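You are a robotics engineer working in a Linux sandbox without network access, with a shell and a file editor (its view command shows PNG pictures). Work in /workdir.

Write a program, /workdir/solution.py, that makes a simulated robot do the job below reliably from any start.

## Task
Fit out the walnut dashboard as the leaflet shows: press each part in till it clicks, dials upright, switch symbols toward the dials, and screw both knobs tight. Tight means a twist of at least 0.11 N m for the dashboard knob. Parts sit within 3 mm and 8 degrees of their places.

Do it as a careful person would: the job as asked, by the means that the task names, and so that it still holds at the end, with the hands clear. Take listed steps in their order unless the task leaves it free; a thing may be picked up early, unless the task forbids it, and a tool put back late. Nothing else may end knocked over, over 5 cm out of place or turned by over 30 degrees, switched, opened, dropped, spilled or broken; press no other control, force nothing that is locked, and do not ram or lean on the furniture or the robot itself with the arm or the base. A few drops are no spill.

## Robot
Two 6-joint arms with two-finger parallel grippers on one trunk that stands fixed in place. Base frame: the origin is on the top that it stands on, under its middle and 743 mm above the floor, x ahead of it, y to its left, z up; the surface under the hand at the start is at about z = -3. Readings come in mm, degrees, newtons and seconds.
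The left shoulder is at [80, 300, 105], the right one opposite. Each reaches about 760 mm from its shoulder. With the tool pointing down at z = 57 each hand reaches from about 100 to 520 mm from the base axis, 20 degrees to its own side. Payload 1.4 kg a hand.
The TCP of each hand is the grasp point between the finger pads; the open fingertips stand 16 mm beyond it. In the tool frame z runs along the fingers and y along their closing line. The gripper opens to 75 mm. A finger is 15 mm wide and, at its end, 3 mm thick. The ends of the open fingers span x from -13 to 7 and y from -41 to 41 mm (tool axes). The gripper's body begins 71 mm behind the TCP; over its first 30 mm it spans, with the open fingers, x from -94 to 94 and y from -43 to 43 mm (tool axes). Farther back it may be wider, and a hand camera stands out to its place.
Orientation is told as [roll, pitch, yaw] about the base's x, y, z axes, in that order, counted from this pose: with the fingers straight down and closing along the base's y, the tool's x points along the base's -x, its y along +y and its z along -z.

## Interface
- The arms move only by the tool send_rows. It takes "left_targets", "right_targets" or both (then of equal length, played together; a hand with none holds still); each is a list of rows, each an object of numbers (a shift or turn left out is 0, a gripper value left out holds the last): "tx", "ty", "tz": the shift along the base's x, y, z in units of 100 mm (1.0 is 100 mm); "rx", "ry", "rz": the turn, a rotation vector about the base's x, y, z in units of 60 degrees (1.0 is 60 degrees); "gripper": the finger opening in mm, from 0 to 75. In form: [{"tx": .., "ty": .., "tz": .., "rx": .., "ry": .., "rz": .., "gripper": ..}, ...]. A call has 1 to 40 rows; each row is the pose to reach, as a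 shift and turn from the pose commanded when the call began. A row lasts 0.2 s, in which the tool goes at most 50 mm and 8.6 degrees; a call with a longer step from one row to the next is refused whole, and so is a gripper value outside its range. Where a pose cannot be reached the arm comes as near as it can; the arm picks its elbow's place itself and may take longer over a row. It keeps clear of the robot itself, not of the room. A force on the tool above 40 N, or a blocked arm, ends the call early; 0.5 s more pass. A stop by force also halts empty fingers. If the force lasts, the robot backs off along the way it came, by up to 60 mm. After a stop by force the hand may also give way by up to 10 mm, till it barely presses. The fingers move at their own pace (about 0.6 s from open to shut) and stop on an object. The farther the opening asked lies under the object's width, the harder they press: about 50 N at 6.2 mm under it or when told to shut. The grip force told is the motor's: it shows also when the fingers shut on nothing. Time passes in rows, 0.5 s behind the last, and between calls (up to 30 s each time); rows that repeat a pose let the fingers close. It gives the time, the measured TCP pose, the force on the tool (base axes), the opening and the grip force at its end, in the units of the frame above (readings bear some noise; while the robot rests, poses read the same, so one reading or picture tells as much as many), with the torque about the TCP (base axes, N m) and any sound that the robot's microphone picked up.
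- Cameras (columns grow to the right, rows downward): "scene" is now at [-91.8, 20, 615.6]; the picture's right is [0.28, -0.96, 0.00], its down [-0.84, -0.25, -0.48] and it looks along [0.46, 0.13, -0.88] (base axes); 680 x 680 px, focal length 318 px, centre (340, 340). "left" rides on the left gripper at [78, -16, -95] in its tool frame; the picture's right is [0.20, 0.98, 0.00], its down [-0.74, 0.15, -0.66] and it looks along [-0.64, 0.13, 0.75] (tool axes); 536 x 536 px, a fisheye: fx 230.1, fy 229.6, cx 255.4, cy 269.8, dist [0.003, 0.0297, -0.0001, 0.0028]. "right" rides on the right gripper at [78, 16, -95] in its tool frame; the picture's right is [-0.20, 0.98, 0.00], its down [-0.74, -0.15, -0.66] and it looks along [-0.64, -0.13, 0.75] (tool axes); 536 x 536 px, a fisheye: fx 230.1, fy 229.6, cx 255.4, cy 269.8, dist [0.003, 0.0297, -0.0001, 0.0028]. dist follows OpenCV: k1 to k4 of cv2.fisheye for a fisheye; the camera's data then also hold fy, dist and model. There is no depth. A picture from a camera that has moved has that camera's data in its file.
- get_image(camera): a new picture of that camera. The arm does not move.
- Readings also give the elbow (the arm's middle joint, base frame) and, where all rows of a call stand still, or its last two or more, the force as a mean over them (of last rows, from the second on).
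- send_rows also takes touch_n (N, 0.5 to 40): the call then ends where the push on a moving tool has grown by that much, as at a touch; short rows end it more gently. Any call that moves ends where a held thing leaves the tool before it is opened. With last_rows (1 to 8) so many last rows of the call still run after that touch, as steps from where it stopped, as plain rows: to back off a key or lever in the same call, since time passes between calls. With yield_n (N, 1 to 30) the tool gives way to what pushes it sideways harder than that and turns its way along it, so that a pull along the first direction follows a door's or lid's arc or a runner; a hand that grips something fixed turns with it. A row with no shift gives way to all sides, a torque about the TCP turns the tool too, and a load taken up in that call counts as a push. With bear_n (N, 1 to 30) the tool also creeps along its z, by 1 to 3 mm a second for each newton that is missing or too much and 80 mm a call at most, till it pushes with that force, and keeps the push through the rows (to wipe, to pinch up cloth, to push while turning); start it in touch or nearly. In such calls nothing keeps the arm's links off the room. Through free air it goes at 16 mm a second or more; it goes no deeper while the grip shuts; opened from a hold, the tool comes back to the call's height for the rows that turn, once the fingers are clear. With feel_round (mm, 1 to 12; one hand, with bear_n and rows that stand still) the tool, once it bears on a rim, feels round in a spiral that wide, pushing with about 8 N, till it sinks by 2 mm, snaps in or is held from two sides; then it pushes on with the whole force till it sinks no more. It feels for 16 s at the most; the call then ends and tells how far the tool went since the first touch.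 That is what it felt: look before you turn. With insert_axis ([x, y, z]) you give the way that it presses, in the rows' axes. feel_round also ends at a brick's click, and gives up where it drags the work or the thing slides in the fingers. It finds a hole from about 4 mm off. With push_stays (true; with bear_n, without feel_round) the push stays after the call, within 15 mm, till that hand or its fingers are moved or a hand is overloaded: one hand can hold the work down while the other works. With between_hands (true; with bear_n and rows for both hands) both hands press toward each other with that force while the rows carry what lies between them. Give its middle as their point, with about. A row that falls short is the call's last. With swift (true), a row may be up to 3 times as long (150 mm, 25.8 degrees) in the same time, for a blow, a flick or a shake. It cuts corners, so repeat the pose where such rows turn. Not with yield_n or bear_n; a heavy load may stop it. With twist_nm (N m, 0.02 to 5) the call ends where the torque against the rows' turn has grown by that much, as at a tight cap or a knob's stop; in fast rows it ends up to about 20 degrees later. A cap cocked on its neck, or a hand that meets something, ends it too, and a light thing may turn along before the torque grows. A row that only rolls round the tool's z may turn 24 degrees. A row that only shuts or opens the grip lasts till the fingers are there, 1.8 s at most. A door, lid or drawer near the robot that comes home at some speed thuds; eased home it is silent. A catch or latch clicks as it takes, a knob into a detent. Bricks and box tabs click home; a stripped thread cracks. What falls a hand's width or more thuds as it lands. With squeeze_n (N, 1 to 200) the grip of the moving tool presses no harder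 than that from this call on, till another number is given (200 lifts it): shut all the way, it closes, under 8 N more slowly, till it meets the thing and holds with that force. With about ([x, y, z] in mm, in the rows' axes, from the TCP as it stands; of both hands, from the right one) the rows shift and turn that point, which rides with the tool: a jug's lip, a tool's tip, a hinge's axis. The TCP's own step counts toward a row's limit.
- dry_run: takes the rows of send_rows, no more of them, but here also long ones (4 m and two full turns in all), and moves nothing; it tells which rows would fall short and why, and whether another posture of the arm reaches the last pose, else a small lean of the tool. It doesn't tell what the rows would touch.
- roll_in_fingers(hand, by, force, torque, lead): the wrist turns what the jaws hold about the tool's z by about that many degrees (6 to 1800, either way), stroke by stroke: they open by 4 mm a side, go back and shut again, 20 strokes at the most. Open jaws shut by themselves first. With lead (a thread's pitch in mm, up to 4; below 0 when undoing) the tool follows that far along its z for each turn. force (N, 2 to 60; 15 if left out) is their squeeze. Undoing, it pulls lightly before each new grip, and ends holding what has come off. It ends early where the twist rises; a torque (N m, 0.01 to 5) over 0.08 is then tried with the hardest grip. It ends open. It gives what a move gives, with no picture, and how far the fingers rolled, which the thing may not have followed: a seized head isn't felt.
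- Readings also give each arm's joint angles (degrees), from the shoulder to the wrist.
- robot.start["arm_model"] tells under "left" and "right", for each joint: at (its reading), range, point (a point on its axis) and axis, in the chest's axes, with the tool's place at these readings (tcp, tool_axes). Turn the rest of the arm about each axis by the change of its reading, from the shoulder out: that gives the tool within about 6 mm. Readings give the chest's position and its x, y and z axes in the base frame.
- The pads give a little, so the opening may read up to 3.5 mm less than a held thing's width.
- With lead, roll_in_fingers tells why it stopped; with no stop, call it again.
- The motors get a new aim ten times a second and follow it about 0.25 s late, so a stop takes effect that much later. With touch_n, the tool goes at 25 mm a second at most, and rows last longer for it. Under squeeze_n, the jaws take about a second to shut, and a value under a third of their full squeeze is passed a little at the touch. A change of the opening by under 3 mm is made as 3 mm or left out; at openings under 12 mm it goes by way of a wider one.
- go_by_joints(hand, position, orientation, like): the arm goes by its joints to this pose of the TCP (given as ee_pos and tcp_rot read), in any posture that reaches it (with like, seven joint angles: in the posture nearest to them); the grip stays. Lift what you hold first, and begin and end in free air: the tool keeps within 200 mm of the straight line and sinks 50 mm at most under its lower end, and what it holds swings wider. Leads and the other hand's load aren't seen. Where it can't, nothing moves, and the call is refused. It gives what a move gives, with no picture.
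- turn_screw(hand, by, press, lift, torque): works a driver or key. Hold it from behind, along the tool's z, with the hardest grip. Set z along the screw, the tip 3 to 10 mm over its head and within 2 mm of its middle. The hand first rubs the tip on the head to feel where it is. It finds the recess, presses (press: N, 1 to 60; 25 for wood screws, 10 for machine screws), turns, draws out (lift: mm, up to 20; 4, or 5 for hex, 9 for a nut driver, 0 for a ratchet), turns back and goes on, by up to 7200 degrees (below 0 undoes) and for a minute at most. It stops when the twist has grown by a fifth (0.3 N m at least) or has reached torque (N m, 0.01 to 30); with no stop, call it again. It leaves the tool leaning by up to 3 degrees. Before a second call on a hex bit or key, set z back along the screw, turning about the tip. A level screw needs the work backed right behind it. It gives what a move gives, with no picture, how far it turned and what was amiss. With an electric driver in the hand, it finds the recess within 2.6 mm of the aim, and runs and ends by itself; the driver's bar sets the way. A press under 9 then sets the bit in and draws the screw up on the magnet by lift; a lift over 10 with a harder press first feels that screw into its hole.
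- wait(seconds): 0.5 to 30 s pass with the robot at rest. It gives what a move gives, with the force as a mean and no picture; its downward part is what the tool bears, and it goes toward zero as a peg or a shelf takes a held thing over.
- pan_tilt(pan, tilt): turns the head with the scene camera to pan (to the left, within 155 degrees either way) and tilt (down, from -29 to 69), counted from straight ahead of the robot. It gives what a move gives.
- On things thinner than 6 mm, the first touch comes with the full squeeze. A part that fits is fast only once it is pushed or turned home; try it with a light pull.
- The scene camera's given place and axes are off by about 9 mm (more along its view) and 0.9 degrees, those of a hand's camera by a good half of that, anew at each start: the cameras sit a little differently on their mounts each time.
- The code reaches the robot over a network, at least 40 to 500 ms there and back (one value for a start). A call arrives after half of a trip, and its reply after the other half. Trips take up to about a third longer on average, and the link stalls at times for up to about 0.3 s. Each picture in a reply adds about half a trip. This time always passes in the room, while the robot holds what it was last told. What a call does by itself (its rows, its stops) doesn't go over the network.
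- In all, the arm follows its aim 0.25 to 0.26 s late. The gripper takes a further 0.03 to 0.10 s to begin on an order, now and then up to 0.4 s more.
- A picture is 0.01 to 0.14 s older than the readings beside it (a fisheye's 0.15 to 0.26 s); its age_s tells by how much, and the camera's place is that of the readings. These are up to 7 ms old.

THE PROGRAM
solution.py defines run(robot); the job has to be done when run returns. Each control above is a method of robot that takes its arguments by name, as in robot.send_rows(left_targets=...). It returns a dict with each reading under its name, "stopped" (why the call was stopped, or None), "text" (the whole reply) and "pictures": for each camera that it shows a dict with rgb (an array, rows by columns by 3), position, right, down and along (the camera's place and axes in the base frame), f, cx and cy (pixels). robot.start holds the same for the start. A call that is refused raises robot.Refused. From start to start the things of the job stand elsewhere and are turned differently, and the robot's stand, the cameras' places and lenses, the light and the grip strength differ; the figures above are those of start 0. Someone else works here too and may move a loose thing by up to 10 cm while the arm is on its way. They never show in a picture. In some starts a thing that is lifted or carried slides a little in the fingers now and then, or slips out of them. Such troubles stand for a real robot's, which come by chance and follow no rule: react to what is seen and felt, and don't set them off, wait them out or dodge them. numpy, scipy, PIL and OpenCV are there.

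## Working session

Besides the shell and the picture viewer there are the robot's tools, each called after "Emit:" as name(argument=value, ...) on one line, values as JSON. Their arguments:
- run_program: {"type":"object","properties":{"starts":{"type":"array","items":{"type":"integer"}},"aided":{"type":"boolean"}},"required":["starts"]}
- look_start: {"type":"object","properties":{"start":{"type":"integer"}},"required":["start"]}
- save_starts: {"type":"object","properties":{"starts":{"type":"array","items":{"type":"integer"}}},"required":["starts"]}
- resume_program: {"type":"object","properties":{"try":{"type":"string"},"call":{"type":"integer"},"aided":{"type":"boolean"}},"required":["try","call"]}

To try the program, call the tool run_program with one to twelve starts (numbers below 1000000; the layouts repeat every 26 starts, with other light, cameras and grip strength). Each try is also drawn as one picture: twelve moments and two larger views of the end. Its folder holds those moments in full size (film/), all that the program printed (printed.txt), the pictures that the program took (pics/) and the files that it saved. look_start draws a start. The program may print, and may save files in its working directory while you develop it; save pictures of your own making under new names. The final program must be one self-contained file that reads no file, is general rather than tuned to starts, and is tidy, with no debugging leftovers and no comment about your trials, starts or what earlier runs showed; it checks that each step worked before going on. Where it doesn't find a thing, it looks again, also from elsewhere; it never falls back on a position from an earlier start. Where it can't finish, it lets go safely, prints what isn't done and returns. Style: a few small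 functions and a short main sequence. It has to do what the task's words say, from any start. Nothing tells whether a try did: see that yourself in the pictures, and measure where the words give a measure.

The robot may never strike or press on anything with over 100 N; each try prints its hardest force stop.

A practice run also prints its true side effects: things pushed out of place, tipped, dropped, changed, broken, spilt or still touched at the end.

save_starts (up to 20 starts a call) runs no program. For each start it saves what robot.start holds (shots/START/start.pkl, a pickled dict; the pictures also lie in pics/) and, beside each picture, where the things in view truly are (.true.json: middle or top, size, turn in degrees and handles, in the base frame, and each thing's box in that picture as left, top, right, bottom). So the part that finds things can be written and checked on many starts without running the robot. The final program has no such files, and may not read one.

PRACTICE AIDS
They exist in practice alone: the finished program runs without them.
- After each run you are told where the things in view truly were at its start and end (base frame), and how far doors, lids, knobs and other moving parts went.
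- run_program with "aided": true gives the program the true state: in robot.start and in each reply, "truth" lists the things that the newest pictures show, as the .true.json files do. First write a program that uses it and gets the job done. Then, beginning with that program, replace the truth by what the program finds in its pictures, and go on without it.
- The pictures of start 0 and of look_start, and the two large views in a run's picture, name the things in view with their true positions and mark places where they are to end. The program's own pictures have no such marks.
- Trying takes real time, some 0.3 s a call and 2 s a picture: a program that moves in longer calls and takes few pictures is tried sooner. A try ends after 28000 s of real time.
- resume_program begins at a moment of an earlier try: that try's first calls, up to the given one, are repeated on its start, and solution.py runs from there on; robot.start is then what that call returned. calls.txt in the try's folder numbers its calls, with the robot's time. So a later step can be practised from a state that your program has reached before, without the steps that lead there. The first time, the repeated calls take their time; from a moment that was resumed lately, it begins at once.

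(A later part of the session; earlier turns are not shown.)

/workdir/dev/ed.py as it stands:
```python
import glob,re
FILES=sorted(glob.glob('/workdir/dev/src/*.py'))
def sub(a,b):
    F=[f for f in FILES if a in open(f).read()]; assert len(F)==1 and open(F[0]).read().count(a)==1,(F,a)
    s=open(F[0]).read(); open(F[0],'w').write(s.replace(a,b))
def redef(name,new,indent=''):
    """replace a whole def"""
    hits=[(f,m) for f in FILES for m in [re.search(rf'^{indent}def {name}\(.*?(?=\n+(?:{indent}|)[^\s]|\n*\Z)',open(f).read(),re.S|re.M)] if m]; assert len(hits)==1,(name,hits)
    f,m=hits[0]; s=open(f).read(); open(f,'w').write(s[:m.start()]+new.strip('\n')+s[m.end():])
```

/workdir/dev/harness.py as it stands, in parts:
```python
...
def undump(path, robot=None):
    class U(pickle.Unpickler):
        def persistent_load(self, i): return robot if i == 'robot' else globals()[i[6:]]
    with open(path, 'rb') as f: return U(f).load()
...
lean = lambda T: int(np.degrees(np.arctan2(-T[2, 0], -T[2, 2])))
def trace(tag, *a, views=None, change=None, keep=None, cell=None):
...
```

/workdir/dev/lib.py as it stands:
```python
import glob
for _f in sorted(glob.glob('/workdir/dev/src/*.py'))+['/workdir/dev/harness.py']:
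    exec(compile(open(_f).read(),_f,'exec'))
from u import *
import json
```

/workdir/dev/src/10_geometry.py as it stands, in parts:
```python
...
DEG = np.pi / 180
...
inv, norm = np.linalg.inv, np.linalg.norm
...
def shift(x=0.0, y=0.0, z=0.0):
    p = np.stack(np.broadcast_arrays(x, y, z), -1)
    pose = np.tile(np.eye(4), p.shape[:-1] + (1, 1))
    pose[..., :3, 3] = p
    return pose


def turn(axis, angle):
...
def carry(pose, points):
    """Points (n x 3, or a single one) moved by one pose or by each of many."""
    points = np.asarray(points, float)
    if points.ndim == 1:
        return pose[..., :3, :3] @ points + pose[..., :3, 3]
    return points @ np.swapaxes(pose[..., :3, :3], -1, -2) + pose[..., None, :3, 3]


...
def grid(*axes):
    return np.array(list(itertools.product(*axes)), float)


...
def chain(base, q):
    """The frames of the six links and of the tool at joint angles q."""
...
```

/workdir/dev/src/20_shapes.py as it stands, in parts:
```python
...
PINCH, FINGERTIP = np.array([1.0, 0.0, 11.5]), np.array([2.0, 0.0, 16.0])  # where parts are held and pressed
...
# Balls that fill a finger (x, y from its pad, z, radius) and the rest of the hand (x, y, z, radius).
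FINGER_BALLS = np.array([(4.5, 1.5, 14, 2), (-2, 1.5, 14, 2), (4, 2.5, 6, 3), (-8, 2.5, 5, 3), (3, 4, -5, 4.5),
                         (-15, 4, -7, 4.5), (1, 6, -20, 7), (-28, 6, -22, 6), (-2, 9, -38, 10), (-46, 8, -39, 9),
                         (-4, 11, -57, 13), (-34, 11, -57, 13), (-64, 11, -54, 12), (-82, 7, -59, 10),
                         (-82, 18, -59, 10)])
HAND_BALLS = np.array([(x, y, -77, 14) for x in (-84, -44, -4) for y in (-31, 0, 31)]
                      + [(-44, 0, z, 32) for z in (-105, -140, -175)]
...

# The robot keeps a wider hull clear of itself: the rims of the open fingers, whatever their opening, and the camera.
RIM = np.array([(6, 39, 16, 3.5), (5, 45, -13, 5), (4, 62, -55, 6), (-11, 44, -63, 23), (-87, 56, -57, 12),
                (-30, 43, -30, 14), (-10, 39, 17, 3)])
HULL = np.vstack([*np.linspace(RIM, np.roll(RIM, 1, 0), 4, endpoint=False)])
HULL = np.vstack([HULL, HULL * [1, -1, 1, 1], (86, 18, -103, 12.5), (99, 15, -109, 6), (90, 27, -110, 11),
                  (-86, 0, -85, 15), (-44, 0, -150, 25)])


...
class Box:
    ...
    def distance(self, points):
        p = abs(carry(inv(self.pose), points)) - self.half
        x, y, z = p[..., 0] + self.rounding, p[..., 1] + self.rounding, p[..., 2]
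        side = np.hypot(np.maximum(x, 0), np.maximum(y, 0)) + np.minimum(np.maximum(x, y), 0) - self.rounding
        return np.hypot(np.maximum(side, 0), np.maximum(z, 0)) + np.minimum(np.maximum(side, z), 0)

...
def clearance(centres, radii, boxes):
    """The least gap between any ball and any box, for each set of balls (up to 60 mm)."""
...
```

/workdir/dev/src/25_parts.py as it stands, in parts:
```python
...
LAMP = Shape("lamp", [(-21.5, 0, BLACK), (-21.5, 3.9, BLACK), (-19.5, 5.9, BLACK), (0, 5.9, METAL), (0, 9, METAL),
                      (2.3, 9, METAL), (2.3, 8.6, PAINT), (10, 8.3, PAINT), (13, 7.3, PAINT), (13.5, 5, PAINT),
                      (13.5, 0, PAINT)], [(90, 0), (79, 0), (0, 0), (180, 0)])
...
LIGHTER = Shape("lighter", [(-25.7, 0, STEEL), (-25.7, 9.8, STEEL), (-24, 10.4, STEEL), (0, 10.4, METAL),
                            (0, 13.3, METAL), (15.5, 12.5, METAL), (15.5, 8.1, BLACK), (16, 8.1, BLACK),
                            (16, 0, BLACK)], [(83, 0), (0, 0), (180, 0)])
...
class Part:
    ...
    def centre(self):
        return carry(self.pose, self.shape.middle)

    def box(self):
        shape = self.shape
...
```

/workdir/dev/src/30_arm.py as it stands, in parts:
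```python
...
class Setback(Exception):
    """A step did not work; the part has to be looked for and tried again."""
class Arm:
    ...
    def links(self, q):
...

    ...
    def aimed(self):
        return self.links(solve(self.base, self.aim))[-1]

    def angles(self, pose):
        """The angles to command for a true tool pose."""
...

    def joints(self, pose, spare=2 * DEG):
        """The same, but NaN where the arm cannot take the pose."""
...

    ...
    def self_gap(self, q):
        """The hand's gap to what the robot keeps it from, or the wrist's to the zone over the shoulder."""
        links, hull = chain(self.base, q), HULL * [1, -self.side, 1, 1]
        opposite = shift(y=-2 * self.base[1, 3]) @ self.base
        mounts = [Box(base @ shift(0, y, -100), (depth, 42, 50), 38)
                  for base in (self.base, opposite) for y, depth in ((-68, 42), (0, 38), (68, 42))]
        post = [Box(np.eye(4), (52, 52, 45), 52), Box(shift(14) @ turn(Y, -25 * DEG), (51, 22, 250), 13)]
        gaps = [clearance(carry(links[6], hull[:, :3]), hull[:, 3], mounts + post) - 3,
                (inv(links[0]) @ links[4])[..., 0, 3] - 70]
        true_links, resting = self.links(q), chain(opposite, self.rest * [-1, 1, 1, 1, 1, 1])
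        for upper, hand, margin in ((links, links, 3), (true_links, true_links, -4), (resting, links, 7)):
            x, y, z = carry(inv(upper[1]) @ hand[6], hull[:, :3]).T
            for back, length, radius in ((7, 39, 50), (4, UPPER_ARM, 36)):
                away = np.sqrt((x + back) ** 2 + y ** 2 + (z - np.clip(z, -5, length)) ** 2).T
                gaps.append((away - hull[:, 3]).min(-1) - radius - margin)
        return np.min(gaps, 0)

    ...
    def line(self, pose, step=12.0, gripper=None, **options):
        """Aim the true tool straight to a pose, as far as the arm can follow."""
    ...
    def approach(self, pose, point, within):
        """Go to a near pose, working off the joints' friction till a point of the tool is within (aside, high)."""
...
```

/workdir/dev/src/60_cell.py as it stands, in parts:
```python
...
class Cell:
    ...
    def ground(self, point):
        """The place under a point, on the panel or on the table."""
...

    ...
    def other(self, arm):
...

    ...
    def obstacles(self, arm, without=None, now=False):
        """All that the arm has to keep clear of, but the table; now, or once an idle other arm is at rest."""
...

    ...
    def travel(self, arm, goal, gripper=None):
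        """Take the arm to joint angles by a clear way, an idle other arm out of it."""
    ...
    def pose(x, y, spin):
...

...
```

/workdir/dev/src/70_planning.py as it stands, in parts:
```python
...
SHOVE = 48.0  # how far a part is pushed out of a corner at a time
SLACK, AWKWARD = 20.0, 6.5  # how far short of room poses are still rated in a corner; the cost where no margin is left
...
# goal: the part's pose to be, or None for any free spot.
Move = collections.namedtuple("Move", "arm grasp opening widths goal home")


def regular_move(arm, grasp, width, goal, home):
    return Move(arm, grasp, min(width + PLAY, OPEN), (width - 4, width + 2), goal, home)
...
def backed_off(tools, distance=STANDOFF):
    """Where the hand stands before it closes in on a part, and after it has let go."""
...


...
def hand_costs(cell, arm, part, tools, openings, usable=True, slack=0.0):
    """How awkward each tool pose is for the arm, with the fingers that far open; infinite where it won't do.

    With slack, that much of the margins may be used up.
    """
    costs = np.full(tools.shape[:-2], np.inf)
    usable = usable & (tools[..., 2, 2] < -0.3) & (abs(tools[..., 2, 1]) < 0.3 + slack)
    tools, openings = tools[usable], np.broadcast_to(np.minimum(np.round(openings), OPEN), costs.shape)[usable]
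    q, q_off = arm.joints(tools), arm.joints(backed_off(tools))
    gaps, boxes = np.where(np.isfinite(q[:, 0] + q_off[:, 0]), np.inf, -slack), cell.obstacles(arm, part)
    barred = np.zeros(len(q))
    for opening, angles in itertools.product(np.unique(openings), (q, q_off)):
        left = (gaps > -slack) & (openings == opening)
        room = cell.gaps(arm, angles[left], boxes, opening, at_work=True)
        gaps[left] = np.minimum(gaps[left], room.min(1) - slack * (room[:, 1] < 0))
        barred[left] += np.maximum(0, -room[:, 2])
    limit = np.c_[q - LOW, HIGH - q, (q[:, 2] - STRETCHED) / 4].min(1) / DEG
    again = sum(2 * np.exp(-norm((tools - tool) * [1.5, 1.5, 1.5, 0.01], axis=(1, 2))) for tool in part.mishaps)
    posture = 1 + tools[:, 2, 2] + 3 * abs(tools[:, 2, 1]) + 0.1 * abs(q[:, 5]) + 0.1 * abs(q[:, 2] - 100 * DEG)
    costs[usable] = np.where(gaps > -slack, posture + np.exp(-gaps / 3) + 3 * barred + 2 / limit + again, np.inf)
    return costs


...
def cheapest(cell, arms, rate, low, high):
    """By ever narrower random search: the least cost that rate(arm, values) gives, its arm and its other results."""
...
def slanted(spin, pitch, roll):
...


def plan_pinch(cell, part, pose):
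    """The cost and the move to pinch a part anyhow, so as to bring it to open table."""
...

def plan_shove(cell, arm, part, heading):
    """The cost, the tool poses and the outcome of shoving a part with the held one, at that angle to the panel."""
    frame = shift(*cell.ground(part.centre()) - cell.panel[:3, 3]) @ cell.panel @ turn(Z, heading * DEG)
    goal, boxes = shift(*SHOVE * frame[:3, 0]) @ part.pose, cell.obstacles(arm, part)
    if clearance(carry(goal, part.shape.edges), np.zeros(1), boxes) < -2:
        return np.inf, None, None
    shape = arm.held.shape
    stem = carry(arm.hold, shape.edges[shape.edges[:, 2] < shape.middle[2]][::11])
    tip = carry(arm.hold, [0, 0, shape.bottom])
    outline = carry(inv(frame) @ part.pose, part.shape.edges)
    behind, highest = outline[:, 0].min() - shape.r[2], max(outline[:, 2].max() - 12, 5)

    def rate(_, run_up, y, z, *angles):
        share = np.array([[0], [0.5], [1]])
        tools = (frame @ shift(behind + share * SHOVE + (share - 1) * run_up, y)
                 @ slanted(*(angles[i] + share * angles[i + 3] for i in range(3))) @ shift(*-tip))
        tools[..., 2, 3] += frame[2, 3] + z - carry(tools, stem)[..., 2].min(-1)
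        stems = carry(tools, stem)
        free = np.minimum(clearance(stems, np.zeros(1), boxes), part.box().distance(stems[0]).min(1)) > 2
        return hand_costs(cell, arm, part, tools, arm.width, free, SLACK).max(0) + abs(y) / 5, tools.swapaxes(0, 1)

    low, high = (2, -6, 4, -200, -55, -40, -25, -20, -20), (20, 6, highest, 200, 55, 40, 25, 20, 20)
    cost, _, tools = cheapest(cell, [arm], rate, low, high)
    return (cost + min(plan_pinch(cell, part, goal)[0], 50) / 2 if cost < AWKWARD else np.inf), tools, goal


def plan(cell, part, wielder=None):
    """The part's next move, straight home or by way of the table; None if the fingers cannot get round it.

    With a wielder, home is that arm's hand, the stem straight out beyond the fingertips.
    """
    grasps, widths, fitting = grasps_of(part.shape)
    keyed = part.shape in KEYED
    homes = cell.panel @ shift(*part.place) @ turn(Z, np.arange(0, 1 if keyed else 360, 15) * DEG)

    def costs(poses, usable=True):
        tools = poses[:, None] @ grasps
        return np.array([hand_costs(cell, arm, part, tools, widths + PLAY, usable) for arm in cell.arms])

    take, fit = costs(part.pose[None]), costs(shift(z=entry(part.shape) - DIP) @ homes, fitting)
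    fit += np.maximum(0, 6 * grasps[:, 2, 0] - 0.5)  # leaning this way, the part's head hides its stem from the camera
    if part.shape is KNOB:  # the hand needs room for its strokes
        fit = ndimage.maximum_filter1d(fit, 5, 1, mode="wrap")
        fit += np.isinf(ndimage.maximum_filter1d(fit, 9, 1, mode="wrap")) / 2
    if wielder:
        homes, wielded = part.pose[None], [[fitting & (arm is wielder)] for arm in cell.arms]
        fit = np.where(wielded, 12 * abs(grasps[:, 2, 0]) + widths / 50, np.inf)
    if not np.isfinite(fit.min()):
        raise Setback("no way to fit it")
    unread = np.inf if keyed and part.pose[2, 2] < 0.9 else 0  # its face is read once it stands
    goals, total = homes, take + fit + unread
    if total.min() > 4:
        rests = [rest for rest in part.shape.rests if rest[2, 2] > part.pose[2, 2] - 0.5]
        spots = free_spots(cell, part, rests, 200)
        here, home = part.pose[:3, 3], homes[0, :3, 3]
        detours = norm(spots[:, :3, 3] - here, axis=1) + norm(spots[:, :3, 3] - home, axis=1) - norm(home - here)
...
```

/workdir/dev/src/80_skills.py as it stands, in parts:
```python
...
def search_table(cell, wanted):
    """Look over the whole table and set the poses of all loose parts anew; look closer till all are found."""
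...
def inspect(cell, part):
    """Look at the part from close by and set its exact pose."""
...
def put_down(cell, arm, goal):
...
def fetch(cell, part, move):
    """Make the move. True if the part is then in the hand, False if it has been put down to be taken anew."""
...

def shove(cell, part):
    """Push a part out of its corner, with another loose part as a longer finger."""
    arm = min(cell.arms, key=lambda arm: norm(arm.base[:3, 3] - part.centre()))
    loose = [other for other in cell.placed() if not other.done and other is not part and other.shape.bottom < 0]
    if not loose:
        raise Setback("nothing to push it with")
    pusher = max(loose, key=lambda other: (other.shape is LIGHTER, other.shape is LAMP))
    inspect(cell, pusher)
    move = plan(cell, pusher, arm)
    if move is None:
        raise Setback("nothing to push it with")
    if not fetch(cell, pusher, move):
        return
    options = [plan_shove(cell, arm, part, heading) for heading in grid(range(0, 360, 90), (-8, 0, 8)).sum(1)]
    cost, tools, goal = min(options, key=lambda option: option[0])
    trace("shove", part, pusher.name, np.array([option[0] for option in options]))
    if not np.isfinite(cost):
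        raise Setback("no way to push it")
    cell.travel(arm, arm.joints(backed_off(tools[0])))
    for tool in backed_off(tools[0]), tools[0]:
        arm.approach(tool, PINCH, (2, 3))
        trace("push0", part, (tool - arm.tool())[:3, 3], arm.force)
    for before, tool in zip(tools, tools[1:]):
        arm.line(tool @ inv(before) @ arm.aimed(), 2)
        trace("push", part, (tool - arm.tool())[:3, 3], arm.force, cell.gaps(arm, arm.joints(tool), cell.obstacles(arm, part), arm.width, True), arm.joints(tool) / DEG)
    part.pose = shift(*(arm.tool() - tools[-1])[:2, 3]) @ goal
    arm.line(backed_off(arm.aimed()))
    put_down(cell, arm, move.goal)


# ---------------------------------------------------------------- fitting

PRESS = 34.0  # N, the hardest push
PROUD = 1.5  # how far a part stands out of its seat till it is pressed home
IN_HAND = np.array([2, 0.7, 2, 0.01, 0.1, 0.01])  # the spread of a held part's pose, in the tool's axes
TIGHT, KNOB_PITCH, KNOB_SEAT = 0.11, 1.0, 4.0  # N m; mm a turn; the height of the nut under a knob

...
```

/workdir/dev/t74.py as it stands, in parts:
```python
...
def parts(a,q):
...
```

```bash
cat /tmp/bash_jobs.1000/49276d3641e5/stdout; top -bn1 | head -12; env | grep -i thread
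```

```text
[1, 3, 5, 7, 9, 11, 13, 15, 18, 20, 22, 24] 1118.776729162
top - 17:40:59 up 20:01,  0 users,  load average: 2.48, 3.15, 2.52
Tasks: 84 total, 2 running, 82 sleep, 0 d-sleep, 0 stopped, 0 zombie
%Cpu(s): 69.0 us,  4.8 sy,  0.0 ni, 21.4 id,  0.0 wa,  0.0 hi,  0.0 si,  4.8 st 
MiB Mem :   3984.7 total,   3140.4 free,    606.8 used,    533.4 buff/cache     
MiB Swap:      0.0 total,      0.0 free,      0.0 used.   3377.9 avail Mem 

  PID USER      PR  NI    VIRT    RES    SHR S  %CPU  %MEM     TIME+ COMMAND
13374 agent     20   0  648668 283280  52500 R 138.7   6.9  19:48.40 python3.13
    1 root      10 -10   67744  14992  10116 S   5.0   0.4   6:34.38 process_a+
    2 root      20   0       0      0      0 S   0.0   0.0   0:00.02 kthreadd
    3 root      20   0       0      0      0 S   0.0   0.0   0:00.00 pool_work+
    4 root       0 -20       0      0      0 I   0.0   0.0   0:00.00 kworker/R+
```

```bash
cd /workdir/dev; cp -r src src_old6; python - <<'E'
from ed import *
sub('''FINGER_BALLS = np.array([(4.5, 1.5, 14, 2), (-2, 1.5, 14, 2), (4, 2.5, 6, 3), (-8, 2.5, 5, 3), (3, 4, -5, 4.5),
                         (-15, 4, -7, 4.5), (1, 6, -20, 7), (-28, 6, -22, 6), (-2, 9, -38, 10), (-46, 8, -39, 9),
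                         (-4, 11, -57, 13), (-34, 11, -57, 13), (-64, 11, -54, 12), (-82, 7, -59, 10),
                         (-82, 18, -59, 10)])
''','''FINGER_BALLS = np.array([(4.5, 1.5, 14, 2), (4, 2.5, 6, 3), (3, 4, -5, 4.5), (1, 6, -20, 7), (-2, 9, -38, 10),
                         (-3, 10, -47, 11), (-4, 11, -57, 13), (-34, 11, -57, 13), (-2, 1.5, 14, 2), (-8, 2.5, 5, 3),
                         (-14, 4, -5, 4.5), (-21, 5, -14, 5), (-28, 6, -22, 6), (-37, 7, -30, 7), (-46, 8, -39, 9),
                         (-55, 9, -46, 10), (-64, 11, -54, 12), (-82, 7, -59, 10), (-82, 18, -59, 10)])
''')
sub('''# The robot keeps a wider hull clear of itself: the rims of the open fingers, whatever their opening, and the camera.
''','''# The robot keeps a wider hull clear of itself: the rims of the open fingers, whatever their opening, and the bulk.
BULK = np.array([(86, 18, -103, 12.5), (99, 15, -109, 6), (90, 27, -110, 11), (-86, 0, -85, 15), (-44, 0, -150, 25)])
''')
sub('''HULL = np.vstack([HULL, HULL * [1, -1, 1, 1], (86, 18, -103, 12.5), (99, 15, -109, 6), (90, 27, -110, 11),
                  (-86, 0, -85, 15), (-44, 0, -150, 25)])
''','''HULL = np.vstack([HULL, HULL * [1, -1, 1, 1], BULK])
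''')
sub('''        gaps = [clearance(carry(links[6], hull[:, :3]), hull[:, 3], mounts + post) - 3,
                (inv(links[0]) @ links[4])[..., 0, 3] - 70]
        true_links, resting = self.links(q), chain(opposite, self.rest * [-1, 1, 1, 1, 1, 1])
''','''        true_links, resting = self.links(q), chain(opposite, self.rest * [-1, 1, 1, 1, 1, 1])
        gaps = [(inv(links[0]) @ links[4])[..., 0, 3] - 70]
        for hand, balls, margin in ((links, hull, 3), (true_links, hull[-len(BULK):], 7)):
            gaps.append(clearance(carry(hand[6], balls[:, :3]), balls[:, 3], mounts + post) - margin)
''')
sub('''    for opening, angles in itertools.product(np.unique(openings), (q, q_off)):
''','''    for opening, angles in itertools.product(np.unique(openings), np.linspace(q, q_off, 3 if slack else 2)):
''')
redef('plan_shove','''
def plan_shove(cell, arm, part, pusher, heading):
    """How to shove a part with the stem of a shape that is held by its very end, at that angle to the panel."""
    frame = shift(*cell.ground(part.centre()) - cell.panel[:3, 3]) @ cell.panel @ turn(Z, heading * DEG)
    goal, boxes = shift(*SHOVE * frame[:3, 0]) @ part.pose, cell.obstacles(arm, part)
    if clearance(carry(goal, part.shape.edges), np.zeros(1), boxes) < -2:
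        return Shove(np.inf, None, None, goal)
    stem = pusher.edges[pusher.edges[:, 2] < pusher.middle[2]][::11]
    outline = carry(inv(frame) @ part.pose, part.shape.edges)
    behind, highest = outline[:, 0].min() - pusher.r[2], max(outline[:, 2].max() - 12, 5)

    def rate(_, run_up, y, z, tilt, *angles):
        grasps = shift(z=pusher.top - 3.5) @ slanted(0, 4 * np.round(tilt / 4), 0) @ shift(*-PINCH)
        tips, share = carry(inv(grasps), [0, 0, pusher.bottom]), np.array([[0], [0.5], [1]])
        tools = (frame @ shift(behind + share * SHOVE + (share - 1) * run_up, y)
                 @ slanted(*(angles[i] + share * angles[i + 3] for i in range(3))) @ shift(*-tips.T))
        tools[..., 2, 3] += frame[2, 3] + z - carry(tools @ inv(grasps), stem)[..., 2].min(-1)
        stems = carry(tools @ inv(grasps), stem)
        free = np.minimum(clearance(stems, np.zeros(1), boxes), part.box().distance(stems[0]).min(1)) > 2
        costs = hand_costs(cell, arm, part, tools, 2 * pusher.half[0], free, SLACK).max(0) + abs(y) / 5
        return costs, grasps, tools.swapaxes(0, 1)

    low, high = (2, -6, 4, -24, -200, -55, -40, -25, -20, -20), (20, 6, highest, 24, 200, 55, 40, 25, 20, 20)
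    cost, _, grasp, tools = cheapest(cell, [arm], rate, low, high)
    onward = plan_pinch(cell, part, goal)[0] if cost < AWKWARD else np.inf
    return Shove(cost + onward / 2 if onward < 4 * AWKWARD else np.inf, grasp, tools, goal)
''')
sub('''Move = collections.namedtuple("Move", "arm grasp opening widths goal home")
''','''Move = collections.namedtuple("Move", "arm grasp opening widths goal home")
# A push on a part. grasp: the tool's pose in the pusher's frame; tools: its poses on the way; goal: the part's pose.
Shove = collections.namedtuple("Shove", "cost grasp tools goal")
''')
sub('''def plan(cell, part, wielder=None):''','''def plan(cell, part, wielder=None, grasp=None):''')
sub('''    With a wielder, home is that arm's hand, the stem straight out beyond the fingertips.
''','''    With a wielder, home is that arm's hand, in a grasp that leans like the given one.
''')
sub('''        fit = np.where(wielded, 12 * abs(grasps[:, 2, 0]) + widths / 50, np.inf)
''','''        fit = np.where(wielded, 60 * abs(grasps[:, 2, 0] - grasp[2, 0]) + widths / 50, np.inf)
''')
redef('shove','''
def shove(cell, part):
    """Push a part out of its corner, with another loose part as a longer finger."""
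    arm = min(cell.arms, key=lambda arm: norm(arm.base[:3, 3] - part.centre()))
    loose = [other for other in cell.parts if not other.done and other is not part and other.shape.bottom < 0]
    if not loose:
        raise Setback("nothing to push it with")
    pusher = max(loose, key=lambda other: (other.shape is LIGHTER, other.shape is LAMP))
    if pusher.pose is None:
        return search_table(cell, pusher)
    headings = grid(range(0, 360, 90), (-8, 0, 8)).sum(1)
    push = min((plan_shove(cell, arm, part, pusher.shape, heading) for heading in headings), key=lambda push: push.cost)
    if not np.isfinite(push.cost):
        raise Setback("no way to push it")
    trace("shove", part, pusher.name, push.cost, lean(push.grasp), push.goal)
    inspect(cell, pusher)
    move = plan(cell, pusher, arm, push.grasp)
    if move is None:
        raise Setback("nothing to push it with")
    if move.home:
        move = move._replace(grasp=shift(*carry(push.grasp, PINCH) - carry(move.grasp, PINCH)) @ move.grasp)
    if not fetch(cell, pusher, move):
        return
    cell.travel(arm, arm.joints(backed_off(push.tools[0])))
    for tool in backed_off(push.tools[0]), push.tools[0]:
        astray = norm(arm.approach(tool, PINCH, (2, 3)))
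        trace("push0", part, (tool - arm.tool())[:3, 3], arm.force)
        if astray > 14:
            raise Setback("the hand cannot get behind it")
    for before, tool in zip(push.tools, push.tools[1:]):
        arm.line(tool @ inv(before) @ arm.aimed(), 2)
        trace("push", part, (tool - arm.tool())[:3, 3], arm.force, cell.gaps(arm, arm.joints(tool), cell.obstacles(arm, part), arm.width, True), arm.joints(tool) / DEG)
    part.pose = shift(*(arm.tool() - push.tools[-1])[:2, 3]) @ push.goal
    arm.line(backed_off(arm.aimed()))
    put_down(cell, arm, move.goal)
''')
E
cat > t84.py <<'E'
from data import *
import lib
def cornered(run):
    for f in sorted(glob.glob(f'/workdir/runs/{run}/c[0-9]*.pkl')):
        c=undump(f)
        if c.parts[7].done: 
            for a in c.arms: a.q=a.rest
            return c
if __name__=='__main__':
    cell=cornered(sys.argv[1]); part=cell.parts[8]; arm=cell.arms[1]; P=part.pose; c0=part.centre()
    for x,y in eval(sys.argv[2]):
        part.pose=shift(x-c0[0],y-c0[1])@P
        for h in (172,180,188):
            t=time.time(); s=plan_shove(cell,arm,part,LIGHTER,h)
            if s.tools is None: continue
            q=arm.joints(s.tools); 
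            print(x,y,h,round(s.cost,1),lean(s.grasp),hand_costs(cell,arm,part,s.tools,26.6,True,SLACK),cell.gaps(arm,q,cell.obstacles(arm,part),26.6,True)[:,::2].T.round(1).tolist(),(q[0]/DEG).round(),int(time.time()-t))
E
export OMP_NUM_THREADS=1 OPENBLAS_NUM_THREADS=1; cat /tmp/bash_jobs.1000/49276d3641e5/stdout; python t84.py 033_start2010 "[(167,-311),(139,-282),(164,-285)]" 2>&1 | tail -14 & python t84.py 033_start2010 "[(120,-261),(111,-276),(116,-301)]" > /tmp/o 2>&1; wait; cat /tmp/o
```

```text
[1, 3, 5, 7, 9, 11, 13, 15, 18, 20, 22, 24] 1118.776729162
167 -311 180 9.1 -15 [2.39 2.31 2.12] [[-2.1, -1.3, -1.8], [2.2, -0.2, 3.1]] [-26. -33. 144.  67.   4.  22.] 29
167 -311 188 8.7 -11 [3.5  3.58 2.38] [[-2.9, -2.8, -1.1], [0.2, -0.0, 6.7]] [ -6. -39. 147.  66.  15.  31.] 27
139 -282 172 4.1 4 [2.02 1.69 1.46] [[1.3, 5.4, 12.2], [1.2, 3.7, 14.4]] [ 20. -25. 144.  73.  17.  32.] 25
139 -282 180 3.6 8 [1.83 1.63 1.32] [[1.1, 3.1, 6.0], [0.9, 2.1, 11.3]] [  9. -29. 144.  71.  15.  31.] 17
139 -282 188 3.7 16 [1.99 1.72 0.93] [[1.3, 3.8, 8.2], [1.0, 1.3, 10.1]] [ 18. -31. 145.  70.  21.  36.] 17
164 -285 172 5.3 4 [2.04 1.67 1.05] [[1.5, 4.9, 7.7], [1.8, 2.2, 7.3]] [ 27. -31. 145.  70.  24.  40.] 17
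164 -285 180 5.4 -7 [1.94 1.85 1.2 ] [[1.0, 3.4, 9.0], [1.2, 1.2, 10.5]] [ 16. -31. 145.  70.  19.  35.] 17
164 -285 188 3.8 0 [1.76 1.71 0.98] [[0.4, 6.1, 9.8], [0.3, 0.4, 6.0]] [ 13. -38. 146.  67.  17.  32.] 17
120 -261 172 3.8 20 [1.63 1.57 1.43] [[3.2, 15.2, 23.4], [2.8, 4.1, 8.8]] [ 34. -22. 143.  72.  14.  30.] 27
120 -261 180 3.5 16 [1.68 1.54 1.45] [[2.1, 2.5, 2.9], [1.8, 4.1, 12.5]] [ 27. -22. 143.  72.  12.  28.] 29
120 -261 188 2.9 20 [1.52 1.06 0.7 ] [[1.6, 5.9, 8.9], [2.4, 6.2, 15.5]] [ 17. -24. 143.  71.  10.  26.] 26
111 -276 172 inf 4 [inf inf inf] [[60.0, -30.8, -2.7], [nan, -64.2, -48.6]] [nan nan nan nan nan nan] 2
111 -276 180 inf 24 [86.97 60.7  87.48] [[-10.3, -6.1, -6.1], [-5.6, -6.0, -11.1]] [-37. -11. 139.  75. -15. -47.] 3
111 -276 188 5.2 24 [1.91 1.99 1.92] [[0.7, -0.4, -0.8], [0.5, 3.7, 13.9]] [ 12. -25. 144.  72.  13.  28.] 14
116 -301 172 inf 24 [6.5  6.28 1.98] [[-3.7, -2.5, 1.9], [-0.5, -0.8, 5.8]] [ 11. -23. 145.  73.  21.  36.] 5
116 -301 180 8.7 20 [4.45 3.59 3.85] [[-3.2, -2.7, -3.3], [0.4, 0.8, 1.9]] [ 11. -24. 145.  72.  19.  34.] 16
116 -301 188 16.3 12 [3.41 2.4  2.05] [[-1.8, -0.8, -1.1], [0.5, 1.4, 2.7]] [ 13. -24. 144.  73.  20.  36.] 15
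```

```bash
cd /workdir/dev; cat /tmp/bash_jobs.1000/49276d3641e5/stdout | tail -30; cat t87.py; ls -la /tmp/old*.pkl; wc -l src/*.py
```

```text
[1, 3, 5, 7, 9, 11, 13, 15, 18, 20, 22, 24] 1118.776729162
[0, 2, 4, 6, 8, 10, 12, 14, 16, 19, 21, 23, 25] 1286.415142942
# first plan of every part in every layout: kind and cost
from data import *
import lib
R={}
for d in sorted(glob.glob('/workdir/runs/0[23]*_start*')):
    F=sorted(glob.glob(d+'/c[0-9]*.pkl'))
    if len(F)>8 and int(F[0][-8:-4])<140: R[int(d.split('start')[1])%26]=F[1]
out=[]
lib.trace=lambda tag,*a,**k: out.append((tag,a[1] if tag=='pinch' else a[2]))
res={}
for n in sorted(R)[int(sys.argv[2])::2]:
    cell=undump(R[n]); cell.random=np.random.default_rng(0); res[n]=[]
    for a in cell.arms: a.q=a.rest; a.held=None
    for p in cell.parts[1:17]:
        p.pinch_limit=AWKWARD; p.mishaps=[]
        if p.pose is not None: plan(cell,p); res[n].append((p.name,*out[-1]))
        p.pose=cell.panel@shift(*p.place); p.done=True
pickle.dump(res,open(f'/tmp/{sys.argv[1]}{sys.argv[2]}.pkl','wb')); print(sorted(res),time.process_time())
-rw-r--r-- 1 agent agent 7757 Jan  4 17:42 /tmp/old0.pkl
-rw-r--r-- 1 agent agent 7181 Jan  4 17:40 /tmp/old1.pkl
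   94 src/10_geometry.py
   84 src/20_shapes.py
  108 src/25_parts.py
  212 src/30_arm.py
  126 src/40_view.py
  203 src/50_finding.py
  303 src/60_cell.py
  184 src/70_planning.py
  378 src/80_skills.py
   84 src/90_main.py
 1776 total
```

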